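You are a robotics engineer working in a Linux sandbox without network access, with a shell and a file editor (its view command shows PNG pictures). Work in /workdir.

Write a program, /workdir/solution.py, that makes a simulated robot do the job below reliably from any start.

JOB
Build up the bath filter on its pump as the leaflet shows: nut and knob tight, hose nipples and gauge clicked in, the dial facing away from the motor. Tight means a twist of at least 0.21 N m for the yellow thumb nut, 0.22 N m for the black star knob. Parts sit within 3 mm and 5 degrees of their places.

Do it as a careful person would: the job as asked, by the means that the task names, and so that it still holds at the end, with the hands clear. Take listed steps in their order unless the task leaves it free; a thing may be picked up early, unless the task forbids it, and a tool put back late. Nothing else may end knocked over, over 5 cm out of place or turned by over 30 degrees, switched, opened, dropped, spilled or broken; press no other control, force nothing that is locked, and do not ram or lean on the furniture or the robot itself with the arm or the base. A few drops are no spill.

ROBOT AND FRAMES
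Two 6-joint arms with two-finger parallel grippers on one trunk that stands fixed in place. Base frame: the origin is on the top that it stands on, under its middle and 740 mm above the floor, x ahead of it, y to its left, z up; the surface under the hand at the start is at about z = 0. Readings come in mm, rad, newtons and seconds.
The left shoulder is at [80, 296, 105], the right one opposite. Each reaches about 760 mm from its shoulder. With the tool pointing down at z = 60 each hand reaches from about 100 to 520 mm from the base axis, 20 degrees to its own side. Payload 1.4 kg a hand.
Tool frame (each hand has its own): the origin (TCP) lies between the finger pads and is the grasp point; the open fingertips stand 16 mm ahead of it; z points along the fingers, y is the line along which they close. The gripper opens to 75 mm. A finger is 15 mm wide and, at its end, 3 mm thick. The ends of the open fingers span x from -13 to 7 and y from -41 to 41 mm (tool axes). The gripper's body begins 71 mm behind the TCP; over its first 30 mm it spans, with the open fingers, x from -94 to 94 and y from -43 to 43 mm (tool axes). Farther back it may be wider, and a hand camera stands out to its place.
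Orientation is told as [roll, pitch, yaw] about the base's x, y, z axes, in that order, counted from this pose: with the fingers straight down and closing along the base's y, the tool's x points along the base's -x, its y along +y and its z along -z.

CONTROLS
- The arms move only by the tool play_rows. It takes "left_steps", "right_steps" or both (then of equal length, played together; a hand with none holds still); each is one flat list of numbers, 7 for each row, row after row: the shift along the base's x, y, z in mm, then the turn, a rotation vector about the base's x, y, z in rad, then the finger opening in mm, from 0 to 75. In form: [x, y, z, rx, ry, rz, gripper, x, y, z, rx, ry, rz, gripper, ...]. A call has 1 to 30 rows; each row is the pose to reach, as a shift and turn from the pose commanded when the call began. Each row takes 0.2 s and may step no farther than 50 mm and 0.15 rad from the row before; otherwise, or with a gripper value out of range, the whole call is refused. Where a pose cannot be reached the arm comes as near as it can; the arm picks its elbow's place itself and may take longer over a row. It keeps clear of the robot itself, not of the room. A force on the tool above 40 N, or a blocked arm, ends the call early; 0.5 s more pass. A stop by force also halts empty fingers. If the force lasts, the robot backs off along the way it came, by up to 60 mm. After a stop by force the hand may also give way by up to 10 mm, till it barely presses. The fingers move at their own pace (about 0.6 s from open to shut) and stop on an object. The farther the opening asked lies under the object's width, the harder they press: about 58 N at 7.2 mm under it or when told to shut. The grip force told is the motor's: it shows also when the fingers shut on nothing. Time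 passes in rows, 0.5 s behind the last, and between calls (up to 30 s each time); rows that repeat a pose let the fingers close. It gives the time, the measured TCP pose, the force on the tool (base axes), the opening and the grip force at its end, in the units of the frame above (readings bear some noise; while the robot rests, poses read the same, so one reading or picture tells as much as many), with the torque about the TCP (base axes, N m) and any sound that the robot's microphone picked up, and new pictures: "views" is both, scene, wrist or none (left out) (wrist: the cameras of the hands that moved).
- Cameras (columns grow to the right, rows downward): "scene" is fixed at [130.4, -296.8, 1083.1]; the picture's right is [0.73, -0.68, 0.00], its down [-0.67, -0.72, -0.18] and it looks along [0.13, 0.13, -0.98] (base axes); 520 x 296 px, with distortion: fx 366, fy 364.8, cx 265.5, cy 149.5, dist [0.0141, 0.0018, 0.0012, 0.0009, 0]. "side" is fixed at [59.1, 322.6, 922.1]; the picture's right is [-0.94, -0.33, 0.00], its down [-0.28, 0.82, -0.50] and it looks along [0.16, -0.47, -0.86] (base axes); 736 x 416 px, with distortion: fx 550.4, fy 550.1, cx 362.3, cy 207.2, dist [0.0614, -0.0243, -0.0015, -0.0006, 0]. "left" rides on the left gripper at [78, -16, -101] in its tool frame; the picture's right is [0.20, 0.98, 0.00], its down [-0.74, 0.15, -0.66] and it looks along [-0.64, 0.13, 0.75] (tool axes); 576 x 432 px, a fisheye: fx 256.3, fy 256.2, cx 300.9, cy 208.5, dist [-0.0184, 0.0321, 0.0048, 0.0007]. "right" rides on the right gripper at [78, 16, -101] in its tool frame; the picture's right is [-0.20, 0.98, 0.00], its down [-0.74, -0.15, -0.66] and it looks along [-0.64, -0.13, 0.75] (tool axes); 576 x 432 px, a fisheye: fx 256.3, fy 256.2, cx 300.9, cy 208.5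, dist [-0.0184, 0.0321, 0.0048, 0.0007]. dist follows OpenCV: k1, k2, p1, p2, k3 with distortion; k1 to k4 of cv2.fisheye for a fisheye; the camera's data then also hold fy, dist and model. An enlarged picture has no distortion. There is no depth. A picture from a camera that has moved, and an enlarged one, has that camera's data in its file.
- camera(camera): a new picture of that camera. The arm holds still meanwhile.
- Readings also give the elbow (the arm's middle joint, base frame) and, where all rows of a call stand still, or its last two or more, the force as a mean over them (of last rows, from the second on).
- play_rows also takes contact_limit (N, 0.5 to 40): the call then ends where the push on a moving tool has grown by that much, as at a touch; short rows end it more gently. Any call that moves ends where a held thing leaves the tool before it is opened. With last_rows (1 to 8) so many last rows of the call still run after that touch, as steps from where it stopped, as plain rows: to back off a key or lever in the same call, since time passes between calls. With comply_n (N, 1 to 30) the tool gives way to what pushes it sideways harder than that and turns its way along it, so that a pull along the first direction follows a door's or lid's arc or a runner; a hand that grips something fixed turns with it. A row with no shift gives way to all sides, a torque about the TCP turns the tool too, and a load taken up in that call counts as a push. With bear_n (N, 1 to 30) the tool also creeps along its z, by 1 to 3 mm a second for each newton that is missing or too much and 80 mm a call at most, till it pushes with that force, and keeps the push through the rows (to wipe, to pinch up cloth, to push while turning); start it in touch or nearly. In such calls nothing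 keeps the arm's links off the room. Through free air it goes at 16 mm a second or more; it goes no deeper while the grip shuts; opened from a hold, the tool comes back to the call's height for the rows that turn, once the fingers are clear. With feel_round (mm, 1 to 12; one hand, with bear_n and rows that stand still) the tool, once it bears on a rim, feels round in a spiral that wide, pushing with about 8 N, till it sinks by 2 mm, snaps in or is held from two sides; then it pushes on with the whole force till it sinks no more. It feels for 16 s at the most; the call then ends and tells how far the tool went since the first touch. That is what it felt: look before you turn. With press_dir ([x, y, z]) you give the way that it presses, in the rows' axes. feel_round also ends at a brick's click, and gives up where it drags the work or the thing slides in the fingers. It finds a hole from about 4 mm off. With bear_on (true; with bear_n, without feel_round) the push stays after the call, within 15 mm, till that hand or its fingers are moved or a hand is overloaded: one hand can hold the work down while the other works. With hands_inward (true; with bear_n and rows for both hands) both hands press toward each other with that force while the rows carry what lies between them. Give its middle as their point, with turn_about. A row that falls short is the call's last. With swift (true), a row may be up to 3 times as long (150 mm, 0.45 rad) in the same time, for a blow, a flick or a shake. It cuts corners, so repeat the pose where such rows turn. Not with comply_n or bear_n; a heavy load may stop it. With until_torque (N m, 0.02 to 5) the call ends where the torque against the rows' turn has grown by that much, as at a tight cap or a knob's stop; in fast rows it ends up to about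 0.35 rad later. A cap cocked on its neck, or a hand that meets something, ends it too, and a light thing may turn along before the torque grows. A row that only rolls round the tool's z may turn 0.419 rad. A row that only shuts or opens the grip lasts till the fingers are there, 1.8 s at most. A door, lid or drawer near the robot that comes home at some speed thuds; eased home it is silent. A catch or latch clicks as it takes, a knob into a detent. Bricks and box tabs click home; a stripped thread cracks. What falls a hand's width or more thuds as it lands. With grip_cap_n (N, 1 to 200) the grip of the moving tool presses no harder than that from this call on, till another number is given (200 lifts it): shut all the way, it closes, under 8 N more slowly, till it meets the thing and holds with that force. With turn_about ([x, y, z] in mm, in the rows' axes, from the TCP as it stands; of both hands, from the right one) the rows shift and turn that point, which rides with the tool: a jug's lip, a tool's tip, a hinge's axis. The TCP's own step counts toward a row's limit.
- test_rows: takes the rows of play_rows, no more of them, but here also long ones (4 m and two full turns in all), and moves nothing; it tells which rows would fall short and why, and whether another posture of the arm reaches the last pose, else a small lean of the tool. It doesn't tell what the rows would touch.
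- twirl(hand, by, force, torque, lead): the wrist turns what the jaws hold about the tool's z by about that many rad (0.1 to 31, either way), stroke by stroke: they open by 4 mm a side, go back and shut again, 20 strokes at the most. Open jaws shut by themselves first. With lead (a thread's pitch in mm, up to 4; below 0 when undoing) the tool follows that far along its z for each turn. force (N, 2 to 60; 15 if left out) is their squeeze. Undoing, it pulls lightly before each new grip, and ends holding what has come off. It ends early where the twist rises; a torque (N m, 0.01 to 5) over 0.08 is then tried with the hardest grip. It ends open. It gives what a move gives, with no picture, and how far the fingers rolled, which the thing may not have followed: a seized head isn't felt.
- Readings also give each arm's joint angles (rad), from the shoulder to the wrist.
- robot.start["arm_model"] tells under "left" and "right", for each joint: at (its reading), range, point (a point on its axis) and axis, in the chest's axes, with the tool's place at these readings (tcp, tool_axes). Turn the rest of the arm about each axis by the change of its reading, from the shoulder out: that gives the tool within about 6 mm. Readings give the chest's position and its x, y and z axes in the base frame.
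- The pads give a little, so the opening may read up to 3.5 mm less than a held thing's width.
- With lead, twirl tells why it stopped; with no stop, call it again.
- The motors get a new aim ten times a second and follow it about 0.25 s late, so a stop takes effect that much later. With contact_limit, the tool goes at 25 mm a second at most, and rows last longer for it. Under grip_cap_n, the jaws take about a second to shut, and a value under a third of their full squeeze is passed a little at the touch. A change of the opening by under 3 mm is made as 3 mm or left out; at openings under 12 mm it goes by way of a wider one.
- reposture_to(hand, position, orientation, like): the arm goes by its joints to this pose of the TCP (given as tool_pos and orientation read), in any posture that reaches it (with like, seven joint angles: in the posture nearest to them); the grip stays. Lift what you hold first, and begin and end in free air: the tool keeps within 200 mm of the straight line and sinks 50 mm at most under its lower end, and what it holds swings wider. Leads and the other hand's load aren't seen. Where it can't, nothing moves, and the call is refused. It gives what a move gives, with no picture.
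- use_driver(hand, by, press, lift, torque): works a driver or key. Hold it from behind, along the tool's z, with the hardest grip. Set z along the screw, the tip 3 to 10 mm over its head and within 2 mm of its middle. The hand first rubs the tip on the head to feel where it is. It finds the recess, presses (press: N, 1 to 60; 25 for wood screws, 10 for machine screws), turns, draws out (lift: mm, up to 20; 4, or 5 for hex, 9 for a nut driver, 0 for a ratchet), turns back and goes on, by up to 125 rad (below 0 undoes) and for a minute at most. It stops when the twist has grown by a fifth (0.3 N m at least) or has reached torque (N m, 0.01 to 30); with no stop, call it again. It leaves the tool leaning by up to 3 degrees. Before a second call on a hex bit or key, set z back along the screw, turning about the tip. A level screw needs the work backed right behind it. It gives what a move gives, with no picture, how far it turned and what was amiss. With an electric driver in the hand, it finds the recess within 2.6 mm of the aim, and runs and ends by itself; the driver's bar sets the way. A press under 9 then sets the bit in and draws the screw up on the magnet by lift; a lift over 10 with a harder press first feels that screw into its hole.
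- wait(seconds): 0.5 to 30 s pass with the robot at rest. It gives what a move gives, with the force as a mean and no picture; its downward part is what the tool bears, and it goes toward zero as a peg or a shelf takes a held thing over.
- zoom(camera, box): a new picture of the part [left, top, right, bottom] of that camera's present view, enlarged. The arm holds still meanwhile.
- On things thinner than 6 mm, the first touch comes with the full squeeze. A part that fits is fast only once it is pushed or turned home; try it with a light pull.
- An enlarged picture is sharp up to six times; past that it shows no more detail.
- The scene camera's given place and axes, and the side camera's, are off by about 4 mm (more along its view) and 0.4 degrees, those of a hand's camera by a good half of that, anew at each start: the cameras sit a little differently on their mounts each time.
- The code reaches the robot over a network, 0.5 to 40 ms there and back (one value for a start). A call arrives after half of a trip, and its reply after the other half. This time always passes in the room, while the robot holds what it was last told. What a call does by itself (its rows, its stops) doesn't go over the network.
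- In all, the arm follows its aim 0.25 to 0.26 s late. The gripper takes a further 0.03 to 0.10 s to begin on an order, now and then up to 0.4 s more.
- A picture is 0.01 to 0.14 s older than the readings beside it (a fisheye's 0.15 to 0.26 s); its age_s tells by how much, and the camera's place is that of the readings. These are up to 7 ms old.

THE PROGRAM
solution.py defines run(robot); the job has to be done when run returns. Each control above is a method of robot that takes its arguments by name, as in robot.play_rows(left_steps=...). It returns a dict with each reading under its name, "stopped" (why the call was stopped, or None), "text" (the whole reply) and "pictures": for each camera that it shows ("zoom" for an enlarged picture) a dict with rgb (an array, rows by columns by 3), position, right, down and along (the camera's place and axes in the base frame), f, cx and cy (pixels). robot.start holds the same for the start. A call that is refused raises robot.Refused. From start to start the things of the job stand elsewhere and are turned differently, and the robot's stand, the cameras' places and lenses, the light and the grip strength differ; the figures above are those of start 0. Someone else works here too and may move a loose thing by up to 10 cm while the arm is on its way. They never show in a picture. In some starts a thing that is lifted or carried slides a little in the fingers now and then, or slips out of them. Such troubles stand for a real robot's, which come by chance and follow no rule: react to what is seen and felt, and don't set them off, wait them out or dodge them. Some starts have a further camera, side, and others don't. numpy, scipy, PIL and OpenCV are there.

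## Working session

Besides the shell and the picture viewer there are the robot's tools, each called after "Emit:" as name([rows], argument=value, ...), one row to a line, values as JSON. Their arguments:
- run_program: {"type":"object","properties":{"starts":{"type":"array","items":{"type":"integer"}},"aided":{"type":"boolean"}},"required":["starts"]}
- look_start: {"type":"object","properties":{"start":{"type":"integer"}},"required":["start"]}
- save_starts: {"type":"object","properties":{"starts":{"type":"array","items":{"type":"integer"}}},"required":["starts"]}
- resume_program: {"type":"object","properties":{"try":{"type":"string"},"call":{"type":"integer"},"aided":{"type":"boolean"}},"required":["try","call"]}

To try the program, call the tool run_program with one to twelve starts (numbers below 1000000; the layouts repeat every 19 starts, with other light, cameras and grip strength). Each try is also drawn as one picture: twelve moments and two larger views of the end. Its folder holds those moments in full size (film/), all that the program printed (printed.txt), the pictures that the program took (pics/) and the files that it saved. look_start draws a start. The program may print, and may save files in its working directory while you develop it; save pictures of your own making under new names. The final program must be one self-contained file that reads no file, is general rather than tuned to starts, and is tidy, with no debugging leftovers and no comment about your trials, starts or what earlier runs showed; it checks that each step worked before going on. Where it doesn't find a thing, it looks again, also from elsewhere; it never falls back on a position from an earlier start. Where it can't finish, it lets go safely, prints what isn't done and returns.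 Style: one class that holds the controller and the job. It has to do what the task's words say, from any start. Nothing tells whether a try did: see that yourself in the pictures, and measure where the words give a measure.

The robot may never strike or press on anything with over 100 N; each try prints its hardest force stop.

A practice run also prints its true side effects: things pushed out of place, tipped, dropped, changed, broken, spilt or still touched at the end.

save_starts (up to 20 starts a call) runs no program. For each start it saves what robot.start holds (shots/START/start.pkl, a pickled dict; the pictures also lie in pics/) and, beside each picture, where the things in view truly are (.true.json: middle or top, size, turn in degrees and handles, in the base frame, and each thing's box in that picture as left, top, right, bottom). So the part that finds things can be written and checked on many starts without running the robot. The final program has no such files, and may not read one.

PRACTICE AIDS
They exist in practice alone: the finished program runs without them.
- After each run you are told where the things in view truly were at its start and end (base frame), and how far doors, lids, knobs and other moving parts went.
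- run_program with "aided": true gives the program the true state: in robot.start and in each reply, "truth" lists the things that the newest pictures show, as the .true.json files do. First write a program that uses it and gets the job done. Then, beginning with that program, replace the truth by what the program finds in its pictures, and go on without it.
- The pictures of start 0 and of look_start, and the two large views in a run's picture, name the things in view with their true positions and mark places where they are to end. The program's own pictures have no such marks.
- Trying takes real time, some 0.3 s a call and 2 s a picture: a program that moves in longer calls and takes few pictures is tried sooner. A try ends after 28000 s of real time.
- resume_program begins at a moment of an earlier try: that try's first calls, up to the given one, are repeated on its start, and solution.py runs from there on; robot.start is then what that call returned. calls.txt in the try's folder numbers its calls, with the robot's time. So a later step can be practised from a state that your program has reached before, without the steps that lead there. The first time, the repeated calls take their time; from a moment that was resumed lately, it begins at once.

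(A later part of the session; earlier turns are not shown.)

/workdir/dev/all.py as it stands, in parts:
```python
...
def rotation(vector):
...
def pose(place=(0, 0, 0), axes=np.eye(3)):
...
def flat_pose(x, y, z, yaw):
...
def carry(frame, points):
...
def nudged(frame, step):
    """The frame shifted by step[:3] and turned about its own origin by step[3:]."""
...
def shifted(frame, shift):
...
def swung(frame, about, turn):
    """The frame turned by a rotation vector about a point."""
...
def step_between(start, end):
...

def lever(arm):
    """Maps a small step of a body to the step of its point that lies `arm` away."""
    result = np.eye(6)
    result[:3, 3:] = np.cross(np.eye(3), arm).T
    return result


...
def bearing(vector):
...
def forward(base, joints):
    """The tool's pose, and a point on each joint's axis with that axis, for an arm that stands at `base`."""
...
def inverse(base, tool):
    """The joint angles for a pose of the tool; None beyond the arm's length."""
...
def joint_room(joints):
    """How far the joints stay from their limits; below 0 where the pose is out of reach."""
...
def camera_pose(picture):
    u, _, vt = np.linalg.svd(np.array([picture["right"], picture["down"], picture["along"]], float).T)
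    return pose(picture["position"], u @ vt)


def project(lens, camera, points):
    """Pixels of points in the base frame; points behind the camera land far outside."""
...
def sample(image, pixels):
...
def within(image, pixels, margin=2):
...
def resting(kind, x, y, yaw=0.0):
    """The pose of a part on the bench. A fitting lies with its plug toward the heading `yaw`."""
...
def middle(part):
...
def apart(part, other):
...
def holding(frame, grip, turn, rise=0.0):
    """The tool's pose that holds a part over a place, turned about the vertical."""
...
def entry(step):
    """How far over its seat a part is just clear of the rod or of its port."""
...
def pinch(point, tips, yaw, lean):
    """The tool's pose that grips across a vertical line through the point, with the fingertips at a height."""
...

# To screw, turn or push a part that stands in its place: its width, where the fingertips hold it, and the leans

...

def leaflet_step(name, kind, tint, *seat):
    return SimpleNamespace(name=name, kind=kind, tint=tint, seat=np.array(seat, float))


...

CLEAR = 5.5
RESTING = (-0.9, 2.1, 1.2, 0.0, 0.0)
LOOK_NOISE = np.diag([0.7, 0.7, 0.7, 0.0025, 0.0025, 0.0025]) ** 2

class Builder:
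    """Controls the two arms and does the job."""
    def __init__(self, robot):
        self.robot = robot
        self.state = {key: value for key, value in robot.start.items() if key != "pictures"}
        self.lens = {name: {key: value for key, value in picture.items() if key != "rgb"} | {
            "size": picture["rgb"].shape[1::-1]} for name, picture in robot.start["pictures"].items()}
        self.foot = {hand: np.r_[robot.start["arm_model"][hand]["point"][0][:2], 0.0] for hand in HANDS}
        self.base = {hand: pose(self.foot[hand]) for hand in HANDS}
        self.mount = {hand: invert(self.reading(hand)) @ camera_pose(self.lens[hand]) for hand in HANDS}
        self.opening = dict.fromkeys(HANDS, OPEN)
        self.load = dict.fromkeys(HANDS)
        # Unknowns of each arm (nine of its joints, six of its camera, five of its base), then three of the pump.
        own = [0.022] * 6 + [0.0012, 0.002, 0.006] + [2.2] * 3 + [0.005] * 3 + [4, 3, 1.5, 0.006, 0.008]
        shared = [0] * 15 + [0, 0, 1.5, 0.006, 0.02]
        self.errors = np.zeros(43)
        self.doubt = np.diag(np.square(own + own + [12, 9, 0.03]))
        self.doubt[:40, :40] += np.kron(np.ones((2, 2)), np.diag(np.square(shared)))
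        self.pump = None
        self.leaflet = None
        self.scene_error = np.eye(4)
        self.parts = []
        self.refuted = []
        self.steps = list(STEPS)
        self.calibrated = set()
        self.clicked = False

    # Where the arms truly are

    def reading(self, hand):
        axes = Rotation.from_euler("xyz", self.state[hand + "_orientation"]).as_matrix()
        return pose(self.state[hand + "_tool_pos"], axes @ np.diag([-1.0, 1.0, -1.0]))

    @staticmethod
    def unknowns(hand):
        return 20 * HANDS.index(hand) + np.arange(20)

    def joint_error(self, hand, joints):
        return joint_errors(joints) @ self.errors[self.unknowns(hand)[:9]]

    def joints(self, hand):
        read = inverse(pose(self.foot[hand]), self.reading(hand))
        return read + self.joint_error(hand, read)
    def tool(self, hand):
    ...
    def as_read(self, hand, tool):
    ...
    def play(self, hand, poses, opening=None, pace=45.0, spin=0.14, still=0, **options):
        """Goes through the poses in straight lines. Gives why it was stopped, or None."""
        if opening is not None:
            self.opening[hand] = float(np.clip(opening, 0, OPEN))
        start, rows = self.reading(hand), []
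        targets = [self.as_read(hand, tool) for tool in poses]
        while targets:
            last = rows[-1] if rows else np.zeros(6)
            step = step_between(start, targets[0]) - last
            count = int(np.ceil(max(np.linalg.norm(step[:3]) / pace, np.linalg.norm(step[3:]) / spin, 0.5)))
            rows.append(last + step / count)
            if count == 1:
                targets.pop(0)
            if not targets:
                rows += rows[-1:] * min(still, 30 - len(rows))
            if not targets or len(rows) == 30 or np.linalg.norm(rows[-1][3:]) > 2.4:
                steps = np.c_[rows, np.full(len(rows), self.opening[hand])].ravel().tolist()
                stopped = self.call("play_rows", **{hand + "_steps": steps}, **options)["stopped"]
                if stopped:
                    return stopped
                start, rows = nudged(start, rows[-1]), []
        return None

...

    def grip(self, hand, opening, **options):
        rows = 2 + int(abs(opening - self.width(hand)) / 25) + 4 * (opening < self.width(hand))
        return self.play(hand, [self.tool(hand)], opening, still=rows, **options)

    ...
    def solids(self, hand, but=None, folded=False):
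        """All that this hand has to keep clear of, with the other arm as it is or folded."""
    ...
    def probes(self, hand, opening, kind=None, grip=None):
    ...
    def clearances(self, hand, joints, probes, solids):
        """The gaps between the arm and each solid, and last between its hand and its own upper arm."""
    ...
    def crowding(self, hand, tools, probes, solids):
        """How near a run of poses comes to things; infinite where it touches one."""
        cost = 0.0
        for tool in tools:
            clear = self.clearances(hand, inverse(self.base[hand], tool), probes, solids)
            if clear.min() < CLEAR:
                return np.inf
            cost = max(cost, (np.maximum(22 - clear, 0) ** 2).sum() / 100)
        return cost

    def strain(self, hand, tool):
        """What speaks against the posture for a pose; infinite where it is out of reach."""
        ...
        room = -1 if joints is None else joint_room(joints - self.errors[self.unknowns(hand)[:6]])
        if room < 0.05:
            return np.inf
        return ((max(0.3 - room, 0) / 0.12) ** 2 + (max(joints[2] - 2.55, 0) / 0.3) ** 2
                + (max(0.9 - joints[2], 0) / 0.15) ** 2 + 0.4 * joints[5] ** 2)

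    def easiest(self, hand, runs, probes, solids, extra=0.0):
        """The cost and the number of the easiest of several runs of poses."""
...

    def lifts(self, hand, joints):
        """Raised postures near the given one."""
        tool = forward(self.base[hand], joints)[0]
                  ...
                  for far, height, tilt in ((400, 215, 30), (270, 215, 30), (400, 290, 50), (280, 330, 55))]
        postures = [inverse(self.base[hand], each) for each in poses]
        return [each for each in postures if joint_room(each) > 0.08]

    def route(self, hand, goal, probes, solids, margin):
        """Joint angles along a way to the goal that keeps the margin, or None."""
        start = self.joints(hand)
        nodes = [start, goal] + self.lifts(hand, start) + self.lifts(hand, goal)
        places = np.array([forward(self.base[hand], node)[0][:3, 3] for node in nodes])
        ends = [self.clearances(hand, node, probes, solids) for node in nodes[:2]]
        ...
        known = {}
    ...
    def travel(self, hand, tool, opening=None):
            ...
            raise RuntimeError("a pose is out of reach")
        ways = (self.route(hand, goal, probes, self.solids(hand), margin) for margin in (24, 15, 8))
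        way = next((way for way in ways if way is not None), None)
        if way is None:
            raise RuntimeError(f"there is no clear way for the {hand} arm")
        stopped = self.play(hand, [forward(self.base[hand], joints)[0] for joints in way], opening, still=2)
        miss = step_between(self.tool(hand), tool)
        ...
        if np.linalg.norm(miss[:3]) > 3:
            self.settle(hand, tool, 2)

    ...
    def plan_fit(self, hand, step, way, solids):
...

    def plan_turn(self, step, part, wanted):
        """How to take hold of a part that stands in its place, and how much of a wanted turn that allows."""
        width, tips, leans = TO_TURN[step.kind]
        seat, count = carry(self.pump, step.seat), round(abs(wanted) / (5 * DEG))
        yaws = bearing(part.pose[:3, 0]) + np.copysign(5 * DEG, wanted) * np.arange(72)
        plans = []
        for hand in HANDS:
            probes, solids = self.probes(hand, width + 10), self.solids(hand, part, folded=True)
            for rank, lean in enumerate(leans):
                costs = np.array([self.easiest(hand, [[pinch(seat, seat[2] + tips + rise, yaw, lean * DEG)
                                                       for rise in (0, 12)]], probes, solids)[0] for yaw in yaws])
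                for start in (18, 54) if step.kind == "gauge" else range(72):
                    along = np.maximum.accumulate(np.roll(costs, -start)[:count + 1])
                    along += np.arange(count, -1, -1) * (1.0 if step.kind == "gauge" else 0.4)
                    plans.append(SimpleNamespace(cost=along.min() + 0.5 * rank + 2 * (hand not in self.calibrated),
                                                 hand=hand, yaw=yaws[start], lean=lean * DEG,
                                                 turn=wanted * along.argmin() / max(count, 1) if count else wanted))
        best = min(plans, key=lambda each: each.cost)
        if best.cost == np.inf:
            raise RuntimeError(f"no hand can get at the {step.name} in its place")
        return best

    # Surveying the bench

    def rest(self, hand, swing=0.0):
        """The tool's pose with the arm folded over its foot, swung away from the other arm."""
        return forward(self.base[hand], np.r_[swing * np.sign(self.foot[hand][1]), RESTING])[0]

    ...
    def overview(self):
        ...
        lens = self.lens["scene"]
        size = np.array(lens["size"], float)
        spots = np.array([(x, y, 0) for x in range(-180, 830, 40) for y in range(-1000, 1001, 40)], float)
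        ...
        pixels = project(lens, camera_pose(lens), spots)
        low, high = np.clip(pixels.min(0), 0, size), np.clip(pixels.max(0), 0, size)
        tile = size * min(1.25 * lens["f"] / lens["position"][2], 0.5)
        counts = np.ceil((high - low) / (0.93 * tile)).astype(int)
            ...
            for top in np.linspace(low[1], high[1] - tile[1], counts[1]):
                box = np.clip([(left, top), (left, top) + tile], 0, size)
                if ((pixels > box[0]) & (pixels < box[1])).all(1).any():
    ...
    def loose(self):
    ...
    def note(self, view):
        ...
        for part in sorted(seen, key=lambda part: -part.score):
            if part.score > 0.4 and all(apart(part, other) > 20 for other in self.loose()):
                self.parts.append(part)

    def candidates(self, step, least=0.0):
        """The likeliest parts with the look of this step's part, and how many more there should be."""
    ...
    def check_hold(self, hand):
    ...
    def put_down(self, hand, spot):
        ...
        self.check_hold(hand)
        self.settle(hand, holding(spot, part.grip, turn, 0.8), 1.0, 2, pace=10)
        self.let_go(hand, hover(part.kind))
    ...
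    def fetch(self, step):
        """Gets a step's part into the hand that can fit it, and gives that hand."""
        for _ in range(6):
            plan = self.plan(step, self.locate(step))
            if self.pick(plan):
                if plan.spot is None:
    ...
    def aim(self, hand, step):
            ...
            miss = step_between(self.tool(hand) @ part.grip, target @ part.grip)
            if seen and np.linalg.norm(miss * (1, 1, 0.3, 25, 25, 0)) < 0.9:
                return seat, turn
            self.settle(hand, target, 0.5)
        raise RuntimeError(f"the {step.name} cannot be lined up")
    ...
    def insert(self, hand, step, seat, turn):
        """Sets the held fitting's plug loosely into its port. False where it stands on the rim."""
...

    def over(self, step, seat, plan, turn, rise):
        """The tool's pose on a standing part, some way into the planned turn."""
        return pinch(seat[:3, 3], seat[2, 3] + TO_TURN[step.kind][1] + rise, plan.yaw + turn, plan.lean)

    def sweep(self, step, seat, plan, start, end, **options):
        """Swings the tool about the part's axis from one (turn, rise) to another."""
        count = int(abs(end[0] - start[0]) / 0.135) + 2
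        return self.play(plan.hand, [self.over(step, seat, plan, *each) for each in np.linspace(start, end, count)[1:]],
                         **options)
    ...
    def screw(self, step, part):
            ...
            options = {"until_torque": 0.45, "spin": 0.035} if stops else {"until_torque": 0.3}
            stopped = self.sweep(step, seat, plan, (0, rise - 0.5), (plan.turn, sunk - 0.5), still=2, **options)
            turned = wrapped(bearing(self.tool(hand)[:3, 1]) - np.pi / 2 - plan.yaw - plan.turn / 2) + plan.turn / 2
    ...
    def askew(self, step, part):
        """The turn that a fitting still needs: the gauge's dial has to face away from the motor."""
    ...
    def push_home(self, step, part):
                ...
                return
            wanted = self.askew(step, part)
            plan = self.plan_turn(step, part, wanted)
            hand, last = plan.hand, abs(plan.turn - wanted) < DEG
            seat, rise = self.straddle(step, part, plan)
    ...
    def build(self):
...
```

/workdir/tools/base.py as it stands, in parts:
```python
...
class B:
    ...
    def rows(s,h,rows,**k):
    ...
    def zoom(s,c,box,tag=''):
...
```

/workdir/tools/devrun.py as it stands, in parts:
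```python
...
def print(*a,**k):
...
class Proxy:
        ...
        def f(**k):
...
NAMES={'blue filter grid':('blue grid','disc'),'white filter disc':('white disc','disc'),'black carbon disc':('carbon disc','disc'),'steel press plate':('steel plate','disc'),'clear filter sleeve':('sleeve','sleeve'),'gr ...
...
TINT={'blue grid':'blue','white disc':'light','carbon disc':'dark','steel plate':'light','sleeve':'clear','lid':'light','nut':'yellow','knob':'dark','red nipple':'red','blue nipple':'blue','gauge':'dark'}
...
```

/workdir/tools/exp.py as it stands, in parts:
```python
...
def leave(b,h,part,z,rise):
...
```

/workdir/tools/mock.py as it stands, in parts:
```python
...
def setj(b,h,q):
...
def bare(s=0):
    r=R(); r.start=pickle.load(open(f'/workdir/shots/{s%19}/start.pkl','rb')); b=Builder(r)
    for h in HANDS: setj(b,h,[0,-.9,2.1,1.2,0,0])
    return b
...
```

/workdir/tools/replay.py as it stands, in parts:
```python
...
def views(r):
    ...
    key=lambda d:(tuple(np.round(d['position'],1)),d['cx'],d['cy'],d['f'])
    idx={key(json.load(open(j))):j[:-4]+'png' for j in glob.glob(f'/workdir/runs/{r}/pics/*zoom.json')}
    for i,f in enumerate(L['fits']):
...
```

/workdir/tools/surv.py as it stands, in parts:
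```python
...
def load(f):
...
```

```bash
cd /workdir; cat > tools/fake.py <<'E'
"""The job on a kinematic stand-in with perfect sight: finds dead ends of the planners."""
import sys; sys.path.insert(0,'/workdir/tools')
from mock import *
import devrun
LAY=pickle.load(open('/workdir/tools/layouts.pkl','rb'))
class FakeRobot:
    class Refused(Exception): pass
    n=0
class Fake(Builder):
    noise=1.5
    def call(self,control,**k):
        h='left' if 'left_steps' in k else 'right'; rows=np.reshape(k[h+'_steps'],(-1,7)); self.robot.n+=1
        d=np.diff(np.vstack([np.zeros(6),rows[:,:6]]),axis=0)
        assert len(rows)<=30 and np.linalg.norm(d[:,:3],axis=1).max()<=50 and np.linalg.norm(d[:,3:],axis=1).max()<=.15
        T=nudged(self.reading(h),rows[-1,:6]); self.state['t']+=.2*len(rows)+.5
        self.state[h+'_tool_pos']=T[:3,3]; self.state[h+'_orientation']=Rotation.from_matrix(T[:3,:3]@np.diag([-1.,1,-1])).as_euler('xyz')
        self.state[h+'_grip_width']=rows[-1,6] or self.next_width
        if 'bear_n' in k: self.clicked=True
        return {'stopped':None}
    def see_fingers(self,h): return True
    def see_pump(self,h): return self.pump
    def see_loose(self,h,part,doubt):
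        if doubt>3 and not getattr(part,'seen',0):
            part.pose=shifted(swung(part.pose,middle(part),UP*self.rng.normal()*.05),self.rng.normal(size=3)*(1,1,.3)*self.noise); part.seen=1
        return True
    def see_load(self,h): return True
    def see_standing(self,h,part,seat,rises):
        part.pose=flat_pose(*seat[:3,3]+UP*rises[0],bearing(part.pose[:3,0])); return rises[0]
    def overview(self): return None
    def glance(self,h): return None
    def note(self,v): pass
    def survey(self): pass
    def pick(self,plan):
        self.next_width=plan.way.width; self.trace.append('%s%d%s'%(plan.hand[0],plan.way.lean,'' if plan.spot is None else '*')+':%.0f'%plan.cost)
        return super().pick(plan)
    def straddle(self,step,part,plan):
        self.next_width=getattr(plan,'width',None) or TO_TURN[step.kind][0]; self.trace.append('(%s%.0f %.0f:%.0f)'%(plan.hand[0],plan.lean/DEG,plan.turn/DEG,plan.cost))
        return super().straddle(step,part,plan)
    def screw(self,step,part):
        plan=self.plan_turn(step,part,-140*DEG); self.straddle(step,part,plan); part.pose=self.pump@pose(step.seat)
        self.play(plan.hand,[shifted(self.tool(plan.hand),25*UP)])
def layout(s,seed=0,moved=0):
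    b=bare(s); b.__class__=Fake; b.robot=FakeRobot(); b.rng=np.random.default_rng(seed); b.trace=[]
    b.pump,b.leaflet,W=LAY[s]
    for name,kind,c,hd in W:
        b.parts.append(SimpleNamespace(name=name,kind=kind,tint=TINT[name],pose=resting(kind,c[0],c[1],hd if kind in FITTINGS else 0),fitted=False,score=1.0,tone=np.array([0,0,name=='white disc'])))
    if seed:
        for h in HANDS: b.errors[b.unknowns(h)[:6]]=b.rng.normal(size=6)*.02
    return b
def skip(b,n):
    for st in STEPS[:n]:
        al=b.candidates(st)[0]; q=max(al,key=lambda q:q.tone[2]); q.fitted=True; q.pose=b.pump@pose(st.seat); b.steps.pop(0)
devrun.print=lambda *a,**k:None
Builder.do=devrun._do
if __name__=='__main__':
    first,seed=int(sys.argv[1]),int(sys.argv[2])
    for s in map(int,sys.argv[3:]):
        b=layout(s,seed); skip(b,first); t0=time.time()
        lib.print=lambda *a:b.trace.append('<<%s>>'%a[0])
        b.build()
        builtins.print(s,' '.join(b.trace)[:900],'| t=%.0f calls %d cpu %.0f'%(b.state['t'],b.robot.n,time.time()-t0),flush=True)
E
python3 - <<'E'
import sys; sys.path.insert(0,'/workdir/tools'); sys.path.insert(0,'/tmp')
from mock import *
import f2
LAY={}
for s in range(14):
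    b=f2.layout(s); LAY[s]=(b.pump,b.leaflet,f2.W[s])
for s,r in((14,'022_start14'),(16,'023_start16')):
    import glob
    cp=min(glob.glob(f'/workdir/runs/{r}/cp*.pkl'),key=lambda f:int(f.split('cp')[-1][:-4])); d=pickle.load(open(cp,'rb'))['b']
    W=[]; sh=np.array([283,-200] if s==14 else [233,150])-d['pump'][:2,3]
    L=[q for q in d['parts'] if q.score>.5]; light=[q for q in L if (q.kind,q.tint)==('disc','light')]; white=max(light,key=lambda q:q.tone[2])
    for q in L:
        name=[n for n,(k,t) in {n:(NAMES[m][1],TINT[n]) for m,(n,_) in NAMES.items()}.items() if (k,t)==(q.kind,q.tint)]
        name=name[0] if len(name)==1 else 'white disc' if q is white else 'steel plate'
        W.append((name,q.kind,middle(q)[:2]+sh,bearing(-q.pose[:3,2])))
    print(s,len(W)); LAY[s]=(shifted(d['pump'],np.r_[sh,0]),shifted(d['leaflet'],np.r_[sh,0]),W)
pickle.dump(LAY,open('/workdir/tools/layouts.pkl','wb'))
for s in LAY: print(s,LAY[s][0][:2,3],round(np.degrees(bearing(LAY[s][0][:3,0]))),len(LAY[s][2]))
E
export OMP_NUM_THREADS=1 OPENBLAS_NUM_THREADS=1; time python3 tools/fake.py 10 0 16 11
```

```text
14 13
16 13
0 [270.51 -82.44] 45 13
1 [333. 150.] 0 13
2 [ 283. -200.] 0 13
3 [280.36 196.79] 1 13
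4 [ 233. -200.] 0 13
5 [ 283. -200.] 0 13
6 [ 333. -200.] 0 13
7 [350.  33.] 90 13
8 [333. 150.] 0 13
9 [ 333. -200.] 0 13
10 [333. 150.] 0 13
11 [ 283. -200.] 0 13
12 [ 283. -200.] 0 13
13 [333. 150.] 0 13
14 [ 283. -200.] 0 13
16 [233. 150.] 1 13
16 r38:7 (l0 48:5) r15*:11 l32:3 (l0 0:2) r15*:13 l32:4 (l0 0:1) | t=217 calls 90 cpu 7
11 r30:5 (r-10 0:29) (r-10 0:29) (r-10 0:29) (r-10 0:29) (r-10 0:29) (r-10 0:29) <<gauge: the gauge does not click in>> (r-10 0:29) (r-10 0:29) (r-10 0:29) (r-10 0:29) (r-10 0:29) (r-10 0:29) <<gauge: the gauge does not click in>> (r-10 0:29) (r-10 0:29) (r-10 0:29) (r-10 0:29) (r-10 0:29) (r-10 0:29) <<gauge: the gauge does not click in>> (r-10 0:29) (r-10 0:29) (r-10 0:29) (r-10 0:29) (r-10 0:29) (r-10 0:29) <<gauge: the gauge does not click in>> (r-10 0:29) (r-10 0:29) (r-10 0:29) (r-10 0:29) (r-10 0:29) (r-10 0:29) <<gauge: the gauge does not click in>> (r-10 0:29) (r-10 0:29) (r-10 0:29) (r-10 0:29) (r-10 0:29) (r-10 0:29) <<gauge: the gauge does not click in>> <<Not done: gauge, blue nipple, red nipple (the gauge does not click in)>> | t=325 calls 207 cpu 20
real	0m27.458s
user	0m27.114s
sys	0m0.332s
```

```bash
cd /workdir; export OMP_NUM_THREADS=1 OPENBLAS_NUM_THREADS=1; cat > /tmp/r1.py <<'E'
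import sys; sys.path.insert(0,'/workdir/tools')
from mock import *
d=pickle.load(open('/workdir/runs/023_start16/cp716.pkl','rb'))['b']; b=bare(16); b.__dict__.update(d)
L=pickle.load(open('/workdir/runs/023_start16/log.pkl','rb'))['log']
for n,name,k,r in L:
    if n<=769: b.state.update(r)
h='left'; part=[q for q in b.loose() if q.tint=='blue'][0]; way=TO_FIT['nipple'][0]; part.grip=way.grip; part.gape=way.gape; b.load[h]=part
step=STEPS[11]; cost,turn=b.plan_fit(h,step,part,b.solids(h)); T=holding(b.pump@pose(step.seat),part.grip,turn,entry(step)+14)
goal=inverse(b.base[h],T); print(cost,np.degrees(turn),T[:3,3],np.degrees(goal),'start',np.degrees(b.joints(h)),b.tool(h)[:3,3])
pr=b.probes(h,11,'nipple',part.grip); S=b.solids(h)
for q in [b.joints(h),goal]+b.lifts(h,goal)+b.lifts(h,b.joints(h)):
    c=b.clearances(h,q,pr,S); k=np.argsort(c)[:3]; print(np.degrees(q).round(),forward(b.base[h],q)[0][:3,3].round(),k,c[k].round())
print(len(S[0]))
E
python3 /tmp/r1.py
```

```text
0.782772109996192 12.000000000000002 [197.57 207.44 114.74] [-99.71 -15.27 149.73  76.1  -50.85  52.86] start [-56.05  19.09 103.19  33.54 -20.1  -37.98] [317.42 -24.66  44.19]
[-56.  19. 103.  34. -20. -38.] [317. -25.  44.] [ 6 24 12] [31. 65. 66.]
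[-100.  -15.  150.   76.  -51.   53.] [198. 207. 115.] [ 3 12 37] [23. 24. 29.]
[-33. -19. 102.  68.   1.   1.] [267. 160. 215.] [36 35 17] [41. 55. 60.]
[-33. -19. 102.  68.   1.   1.] [267. 160. 215.] [36 35 17] [41. 55. 60.]
[-32. -29.  99.  62.   1.   0.] [267. 160. 290.] [ 3 59 36] [ 59. 110. 116.]
[-32. -28.  91.  63.   2.   1.] [267. 160. 330.] [ 3 59 36] [ 60. 122. 156.]
[-56.  17.  97.  42. -20. -38.] [317. -25.  84.] [ 6  3 24] [71. 76. 79.]
[-56.  16.  86.  53. -20. -38.] [317. -25. 134.] [ 3 24 18] [ 76. 107. 115.]
[-56.  19.  69.  68. -20. -38.] [317. -25. 194.] [ 3 36 28] [ 75. 124. 135.]
[-62.   5. 108.  27. -35. -35.] [317. -25. 134.] [24  3 12] [81. 81. 92.]
[-66.  -3. 107.  22. -46. -28.] [317. -25. 214.] [ 3 24 28] [ 82. 106. 123.]
[-51.  14.  71.  66.   1.   0.] [309. -13. 215.] [ 3 36 35] [ 78.  97. 111.]
[-51. -15.  99.  66.   1.   1.] [228.  88. 215.] [36 35 28] [56. 70. 71.]
[-51.  -0.  79.  52.   1.  -0.] [309. -13. 290.] [ 3 36 35] [ 82. 120. 133.]
[-50. -24.  89.  60.   2.   0.] [234.  81. 330.] [ 3 59 36] [ 67. 135. 157.]
59
```

```bash
cd /workdir; cat > tools/ed.py <<'E'
def sub(f,a,b,n=1):
    import glob
    f=glob.glob('/workdir/dev/%s_*.py'%f)[0] if '/' not in f else f
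    s=open(f).read(); assert a in s,(f,a)
    if n==1: assert s.count(a)==1,(f,a,s.count(a))
    open(f,'w').write(s.replace(a,b))
def between(f,a,b,new):
    import glob
    f=glob.glob('/workdir/dev/%s_*.py'%f)[0] if '/' not in f else f
    s=open(f).read(); i=s.index(a); j=s.index(b,i) if b else len(s)
    open(f,'w').write(s[:i]+new+s[j:])
E
python3 - <<'E'
import sys; sys.path.insert(0,'tools')
from ed import *
sub('p5','[4, 3, 1.5, 0.006, 0.008]','[6, 4, 1.5, 0.006, 0.009]')
sub('p5','''        self.opening = dict''','''        self.aimed = {hand: self.reading(hand) for hand in HANDS}
        self.opening = dict''')
between('p5','''        start, rows = self.reading(hand), []''','''    def grip(''','''        # Each move ends a little off at random, so only half of a small miss is counted.
        start, rows = self.reading(hand), []
        miss = step_between(start, self.aimed[hand])
        if size(miss) < 2.6:
            start = nudged(start, miss / 2)
        targets = [self.as_read(hand, tool) for tool in poses]
        targets += targets[-1:] * still
        self.aimed[hand] = targets[-1]
        while targets:
            last = rows[-1] if rows else np.zeros(6)
            step = step_between(start, targets[0]) - last
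            count = int(np.ceil(max(np.linalg.norm(step[:3]) / pace, np.linalg.norm(step[3:]) / spin, 0.5)))
            rows.append(last + step / count)
            if count == 1:
                targets.pop(0)
            if not targets or len(rows) == 30 or np.linalg.norm(rows[-1][3:]) > 2.6:
                steps = np.c_[rows, np.full(len(rows), self.opening[hand])].ravel().tolist()
                stopped = self.call("play_rows", **{hand + "_steps": steps}, **options)["stopped"]
                if stopped:
                    self.aimed[hand] = self.reading(hand)
                    return stopped
                start, rows = nudged(start, rows[-1]), []
        return None

    def settle(self, hand, tool, tolerance=1.3, tries=3, **options):
        """Goes straight to a pose and takes out what the soft joints leave."""
        for _ in range(tries):
            stopped = self.play(hand, [tool], still=2, **options)
            if stopped or size(step_between(self.tool(hand), tool)) < tolerance:
                break
        return stopped

''')
sub('p1','''def lever(arm):''','''def size(step):
    return np.linalg.norm(step[:3]) + 40 * np.linalg.norm(step[3:])


def lever(arm):''')
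sub('p7','size = np.array(lens["size"], float)','whole = np.array(lens["size"], float)')
sub('p7','np.clip(pixels.min(0), 0, size), np.clip(pixels.max(0), 0, size)','np.clip(pixels.min(0), 0, whole), np.clip(pixels.max(0), 0, whole)')
sub('p7','tile = size * min','tile = whole * min')
sub('p7','(left, top) + tile], 0, size)','(left, top) + tile], 0, whole)')
sub('p5','''            if clear.min() < CLEAR:
                return np.inf
            cost = max(cost, (np.maximum(22 - clear, 0) ** 2).sum() / 100)''','''            if clear.min() < CLEAR - 2.5:
                return np.inf
            cost = max(cost, (np.maximum(22 - clear, 0) ** 2).sum() / 100 + TIGHT * (clear.min() < CLEAR))''')
sub('p5','''        if room < 0.05:
            return np.inf
        return ((max(0.3 - room, 0) / 0.12) ** 2 + (max(joints[2] - 2.55, 0) / 0.3) ** 2
                + (max(0.9 - joints[2], 0) / 0.15) ** 2 + 0.4 * joints[5] ** 2)''','''        if room < 0.02:
            return np.inf
        return ((max(0.3 - room, 0) / 0.12) ** 2 + TIGHT * (room < 0.06) + (max(joints[2] - 2.55, 0) / 0.3) ** 2
                + (max(0.9 - joints[2], 0) / 0.15) ** 2 + 0.4 * joints[5] ** 2)''')
sub('p5','CLEAR = 5.5\n','CLEAR = 5.5\nTIGHT = 25.0\n')
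sub('p5','''        postures = [inverse(self.base[hand], each) for each in poses]
        return [each for each in postures if joint_room(each) > 0.08]

    def route(self, hand, goal, probes, solids, margin):''','''        postures = [inverse(self.base[hand], each) for each in poses]
        postures += [joints - (0, back, back, 0, 0, 0) for back in (0.12, 0.3)]
        postures += list(joints + np.random.default_rng(0).normal(0, 0.35, (scatter, 6)))
        return [each for each in postures if joint_room(each) > 0.08]

    def route(self, hand, goal, probes, solids, margin, scatter):''')
sub('p5','''    def lifts(self, hand, joints):
        """Raised postures near the given one."""''','''    def lifts(self, hand, joints, scatter):
        """Raised postures near the given one, and so many more that are scattered round it."""''')
sub('p5','''        nodes = [start, goal] + self.lifts(hand, start) + self.lifts(hand, goal)
''','''        nodes = [start, goal] + [node for end in (start, goal) for node in self.lifts(hand, end, scatter)
                                 if self.clearances(hand, node, probes, solids).min() > margin]
''')
sub('p5','''        ways = (self.route(hand, goal, probes, self.solids(hand), margin) for margin in (24, 15, 8))
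''','''        ways = (self.route(hand, goal, probes, self.solids(hand), margin, scatter)
                for margin, scatter in ((24, 0), (15, 0), (15, 60), (8, 0), (8, 150)))
''')
sub('p5','''for joints in way], opening, still=2)''','''for joints in way], opening, still=3)''')
sub('p5','self.settle(hand, tool, 2)','self.settle(hand, tool, 3, 2)')
between('p4','# To screw, turn or push','def leaflet_step','''# To screw, turn or push a part that stands in its place: its width there, the fingertips' height, the lean,
# and the tool's yaws from the way the part faces where not any will do. A gauge is taken by its faces or its rim.

TO_TURN = {"nut": [(31, 3, lean, None) for lean in (15, 23, 31)],
           "knob": [(34, 14, lean, None) for lean in (15, 22, 30)],
           "nipple": [(11, 40, lean, None) for lean in (10, 0, 20, 30)],
           "gauge": [(width, tips, lean, yaws) for width, tips, yaws in ((20, 53, (90, 270)), (40, 43, (0, 180)))
                     for lean in (10, 0, -10, 20, 30)]}


''')
between('p6','    def plan_turn(',None,'''    def plan_turn(self, step, part, wanted):
        """How to take hold of a part that stands in its place, and how much of a wanted turn that allows."""
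        seat, count = carry(self.pump, step.seat), round(abs(wanted) / (5 * DEG))
        yaws = bearing(part.pose[:3, 0]) + np.copysign(5 * DEG, wanted) * np.arange(72)
        shortfall = np.arange(count, -1, -1) * (1.0 if step.kind == "gauge" else 0.4)
        shortfall[:min(count, 3)] = np.inf
        plans = []
        for hand in HANDS:
            solids = self.solids(hand, part, folded=True)
            for rank, (width, tips, lean, starts) in enumerate(TO_TURN[step.kind]):
                by_rim, probes = starts == (0, 180), self.probes(hand, width + 10)
                if by_rim and count < 3:
                    continue
                costs = np.array([self.easiest(hand, [[pinch(seat, seat[2] + tips + rise, yaw, lean * DEG)
                                                       for rise in (0, 12)]], probes, solids)[0] for yaw in yaws])
                for start in np.array(starts or range(0, 360, 5)) // 5:
                    along = np.maximum.accumulate(np.roll(costs, -start)[:count + 1]) + shortfall
                    plans.append(SimpleNamespace(
                        cost=along.min() + 0.5 * rank + 2 * (hand not in self.calibrated), hand=hand,
                        width=width, tips=tips, lean=lean * DEG, yaw=yaws[start],
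                        turn=wanted * along.argmin() / count if count else wanted,
                        last=along.argmin() == count and not by_rim))
        best = min(plans, key=lambda each: each.cost)
        if best.cost == np.inf:
            raise RuntimeError(f"no hand can get at the {step.name} in its place")
        return best
''')
sub('p8','''    def over(self, step, seat, plan, turn, rise):''','''    @staticmethod
    def over(seat, plan, turn, rise):''')
sub('p8','seat[2, 3] + TO_TURN[step.kind][1] + rise','seat[2, 3] + plan.tips + rise')
sub('p8','self.over(step, seat','self.over(seat',0)
sub('p8','def sweep(self, step, seat','def sweep(self, seat')
sub('p8','self.sweep(step, seat','self.sweep(seat',0)
sub('p8','TO_TURN[step.kind][0]','plan.width',0)
sub('p8','hand, last = plan.hand, abs(plan.turn - wanted) < DEG','hand, last = plan.hand, plan.last')
sub('p8','''            wanted = self.askew(step, part)
            plan = self.plan_turn(step, part, wanted)''','''            plan = self.plan_turn(step, part, self.askew(step, part))''')
sub('p8','for _ in range(6):\n            if self.clicked','for _ in range(7):\n            if self.clicked')
sub('p8','self.settle(hand, self.over(seat, plan, turn, rise), 0.8, 2)','self.settle(hand, self.over(seat, plan, turn, rise), 1.5, 2)')
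sub('p8','turn, 0.8), 1.0, 2, pace=10)','turn, 0.8), 2.0, 2, pace=10)')
sub('p8','            self.settle(hand, self.over(seat, plan, 0, rise), 1.5, 1)\n','''            if size(step_between(self.tool(hand), self.over(seat, plan, 0, rise))) > 2.5:
                self.settle(hand, self.over(seat, plan, 0, rise), tries=1)
''')
sub('p8','''        for _ in range(6):
            self.check_hold(hand)
            seat, seen''','''        for tolerance in (0.0, 1.4, 1.8, 2.2, 2.6, 3.0):
            self.check_hold(hand)
            seat, seen''')
sub('p8','25, 25, 0)) < 0.9:','25, 25, 0)) < tolerance:')
sub('p8','self.settle(hand, target, 0.5)','self.settle(hand, target, tries=2)')
sub('p7','''            if part.score > 0.4 and all(apart(part, other) > 20 for other in self.loose()):
                self.parts.append(part)''','''            needed = any((step.kind, step.tint) == (part.kind, part.tint) and self.candidates(step)[1]
                         for step in self.steps)
            if part.score > (0.4 if needed else 0.6) and all(apart(part, other) > 20 for other in self.loose()):
                self.parts.append(part)''')
sub('/workdir/tools/mock.py',"    for h in HANDS: setj(b,h,[0,-.9,2.1,1.2,0,0])","    for h in HANDS: setj(b,h,[0,-.9,2.1,1.2,0,0]); b.aimed[h]=b.reading(h)")
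sub('/workdir/tools/fake.py',"getattr(plan,'width',None) or TO_TURN[step.kind][0]","plan.width")
sub('/workdir/tools/fake.py',"'(%s%.0f %.0f:%.0f)'%(plan.hand[0],","'(%s%d/%.0f %.0f:%.0f)'%(plan.hand[0],plan.width,")
E
export OMP_NUM_THREADS=1 OPENBLAS_NUM_THREADS=1; (timeout 560 python3 tools/fake.py 10 1 0 1 2 3 4 5 6 7 > /tmp/a.txt 2>&1 &  timeout 560 python3 tools/fake.py 10 1 8 9 10 11 12 13 14 16 > /tmp/b.txt 2>&1; wait); cat /tmp/a.txt /tmp/b.txt
```

```text
0 r15*:14 r30:5 (r40/0 70:14) (r20/30 45:9) (r20/10 5:1) r0*:14 r40:5 (r11/0 0:1) r15*:11 l32:4 (r11/10 0:0) | t=250 calls 110 cpu 19
1 r30:7 r0*:12 r30:4 (r20/30 56:8) r-15*:13 l32:3 (l11/0 0:2) r0*:11 l32:3 (l11/0 0:1) | t=209 calls 96 cpu 12
2 r30:5 (r40/-10 64:14) (r20/30 44:7) r15*:15 r32:4 (r11/10 0:1) r15*:11 l32:3 (r11/10 0:0) | t=216 calls 92 cpu 13
3 l30:9 (l40/-10 109:17) (l20/0 39:2) r15*:11 l40:3 (l11/0 0:1) r38*:12 l40:3 (l11/0 0:1) | t=207 calls 93 cpu 10
4 r0*:15 r30:6 (r40/-10 89:15) (r20/30 35:5) r32:11 (r11/10 0:0) r15*:11 l32:3 (r11/10 0:0) | t=215 calls 93 cpu 15
5 r30:5 (r40/-10 64:14) (r20/30 44:7) r0*:10 r40:3 (r11/10 0:1) r-15*:15 l32:4 (r11/10 0:0) | t=226 calls 95 cpu 15
6 r-15*:16 r30:5 (r40/-10 64:14) (r20/30 40:6) r32:4 (r11/10 0:1) r0*:12 l32:4 (r11/10 0:0) | t=215 calls 94 cpu 13
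7 <<gauge: no hand can take the gauge where it lies>> <<gauge: no hand can take the gauge where it lies>> <<gauge: no hand can take the gauge where it lies>> <<gauge: no hand can take the gauge where it lies>> <<gauge: no hand can take the gauge where it lies>> <<gauge: no hand can take the gauge where it lies>> <<Not done: gauge, blue nipple, red nipple (no hand can take the gauge where it lies)>> | t=0 calls 0 cpu 5
8 r15*:14 r30:5 (r20/30 56:8) r32:11 (l11/0 0:4) <<blue nipple: there is no clear way for the right arm>> (l11/0 0:4) r30*:12 l32:3 (l11/0 0:1) | t=198 calls 87 cpu 26
9 r30:5 (r40/-10 64:14) (r20/30 40:6) r-15*:13 r32:4 (r11/10 0:1) r0*:11 l32:4 (r11/10 0:0) | t=214 calls 93 cpu 11
10 l0*:15 r30:5 (l20/0 56:6) r30*:12 l32:4 (l11/0 0:2) l32:3 (l11/0 0:1) | t=206 calls 87 cpu 13
11 r30:5 (r40/-10 64:14) (r20/30 44:7) r32:3 (r11/10 0:1) r40:8 (r11/10 0:0) | t=143 calls 65 cpu 8
12 r30:5 (r40/-10 64:14) (r20/30 44:7) r0*:12 r40:3 (r11/10 0:1) r15*:11 l32:4 (r11/10 0:0) | t=206 calls 92 cpu 13
13 r30:8 (r20/30 56:8) r30*:11 l32:3 (l11/0 0:2) r30*:13 l32:4 (l11/0 0:1) | t=190 calls 84 cpu 10
14 r30:4 (r40/-10 64:14) (r20/30 44:7) r-15*:12 r32:4 (r11/10 0:1) r-15*:15 l32:4 (r11/10 0:0) | t=233 calls 95 cpu 12
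16 r38:7 (l20/0 48:5) r15*:12 l32:4 (l11/30 0:2) r15*:13 l32:4 (l11/0 0:1) | t=211 calls 91 cpu 20
```

```bash
cd /workdir; export OMP_NUM_THREADS=1 OPENBLAS_NUM_THREADS=1; cat > /tmp/l1.py <<'E'
import sys,glob; sys.path.insert(0,'/workdir/tools')
from mock import *
from PIL import Image
LAY=pickle.load(open('/workdir/tools/layouts.pkl','rb'))
out=[]
for s in sorted(LAY):
    r=sorted(glob.glob(f'/workdir/runs/0[12][0-9]_start{s}'))
    r=[x for x in r if x.split('/')[-1][:3] in('018','019','020','022')][-1]
    fr=LAY[s][1]@pose(axes=rotation([0,LEAFLET_LEAN,0]))
    y,z=np.meshgrid(np.arange(215,-215,-1.),np.arange(300,0,-1.)); P=carry(fr,np.c_[0*y.ravel(),y.ravel(),z.ravel()])
    rgb=np.zeros(y.shape+(3,),np.uint8); n=0
    for j in sorted(glob.glob(r+'/pics/*zoom.json'))[:45]:
        d=json.load(open(j))
        if d['position'][2]<700: continue
        im=np.array(Image.open(j[:-4]+'png').convert('RGB')); px=project(d,camera_pose(d),P).reshape(y.shape+(2,)); ok=within(im,px,0)
        v=sample(im,px); ok&=v.sum(2)>rgb.sum(2,dtype=int)*1.0
        rgb[ok]=v[ok]
    rgb=np.clip(rgb*(200/np.percentile(rgb,80)),0,255).astype(np.uint8)
    cv2.putText(rgb,str(s),(5,25),0,.9,(255,0,0),2); out.append(rgb)
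cv2.imwrite('/workdir/view/m.png',np.vstack([np.hstack(out[i:i+4]) for i in range(0,16,4)])[...,::-1])
E
python3 /tmp/l1.py
```

```text
(no output)
```

View /workdir/view/m.png

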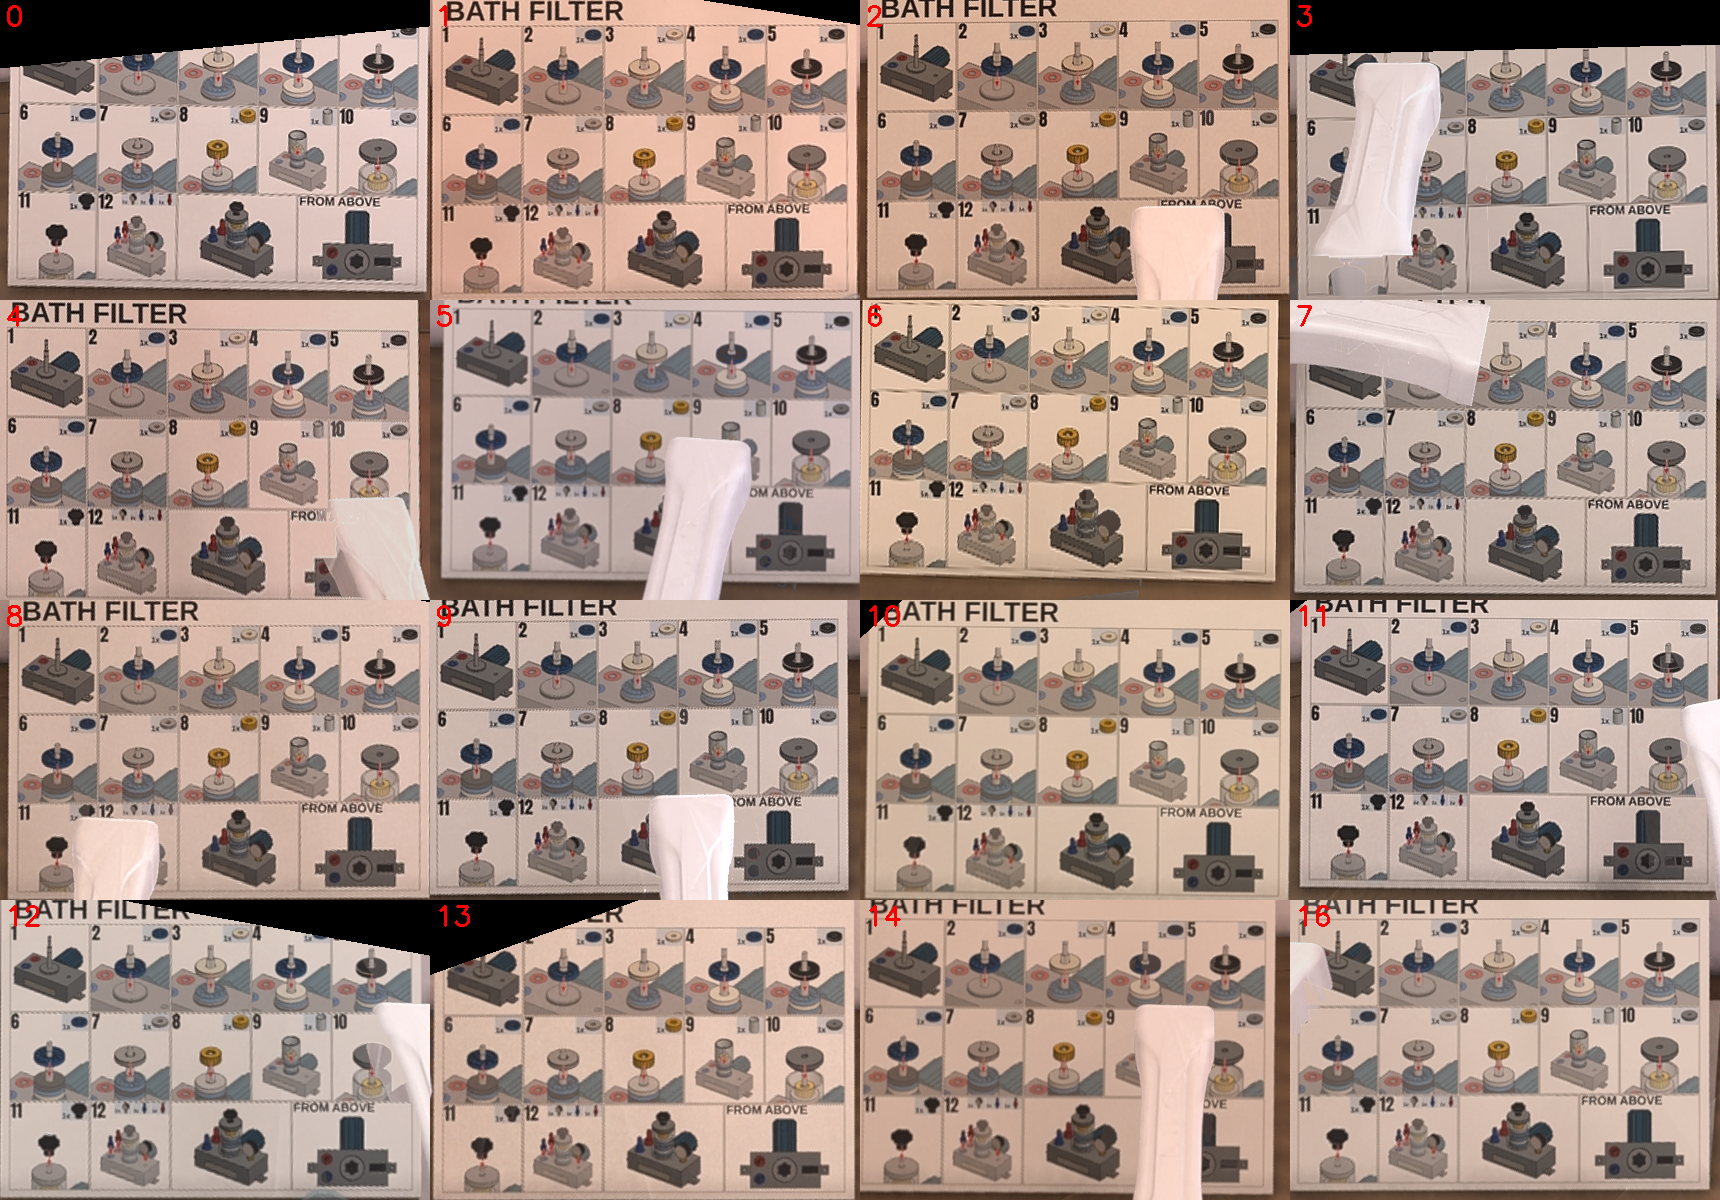

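```bash
cd /workdir; export OMP_NUM_THREADS=1 OPENBLAS_NUM_THREADS=1; cat > /tmp/r2.py <<'E'
import sys; sys.path.insert(0,'/workdir/tools')
from fake import *
s,first,seed=map(int,sys.argv[1:4]); b=layout(s,seed); skip(b,first)
_t=Builder.travel
def tr(self,h,tool,opening=None):
    try: _t(self,h,tool,opening)
    except RuntimeError as e:
        load=self.load[h]; pr=self.probes(h,max(self.width(h),opening or 0),*((load.kind,load.grip) if load else ())); S=self.solids(h); goal=inverse(self.base[h],tool)
        print(e,len(S[0]))
        for q in [b.joints(h),goal]+b.lifts(h,b.joints(h),0):
            c=b.clearances(h,q,pr,S); k=np.argsort(c)[:3]; print(np.degrees(q).round(),forward(b.base[h],q)[0][:3,3].round(),k,c[k].round())
        sys.exit()
print=builtins.print
Builder.travel=tr; b.build()
E
python3 /tmp/r2.py 8 10 1
```

```text
there is no clear way for the right arm 58
[  81.   52.   59.   49.   56. -114.] [303. 209. 112.] [55 37 56] [ 9. 14. 16.]
[  0. -52. 120.  69.  -0.   0.] [ 210. -300.  207.] [58  5 10] [ 29.  42. 153.]
[65. 13. 71. 65. -0.  0.] [232.  61. 215.] [ 5 56 31] [ 79. 106. 111.]
[ 65. -15.  99.  66.  -0.   0.] [176. -56. 215.] [ 5 58  1] [ 77.  95. 113.]
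[65. -1. 79. 52. -0.  0.] [232.  61. 290.] [ 5  1 56] [ 83. 123. 135.]
[ 65. -24.  89.  60.  -0.   0.] [180. -47. 330.] [ 5 58  1] [ 68. 136. 154.]
```

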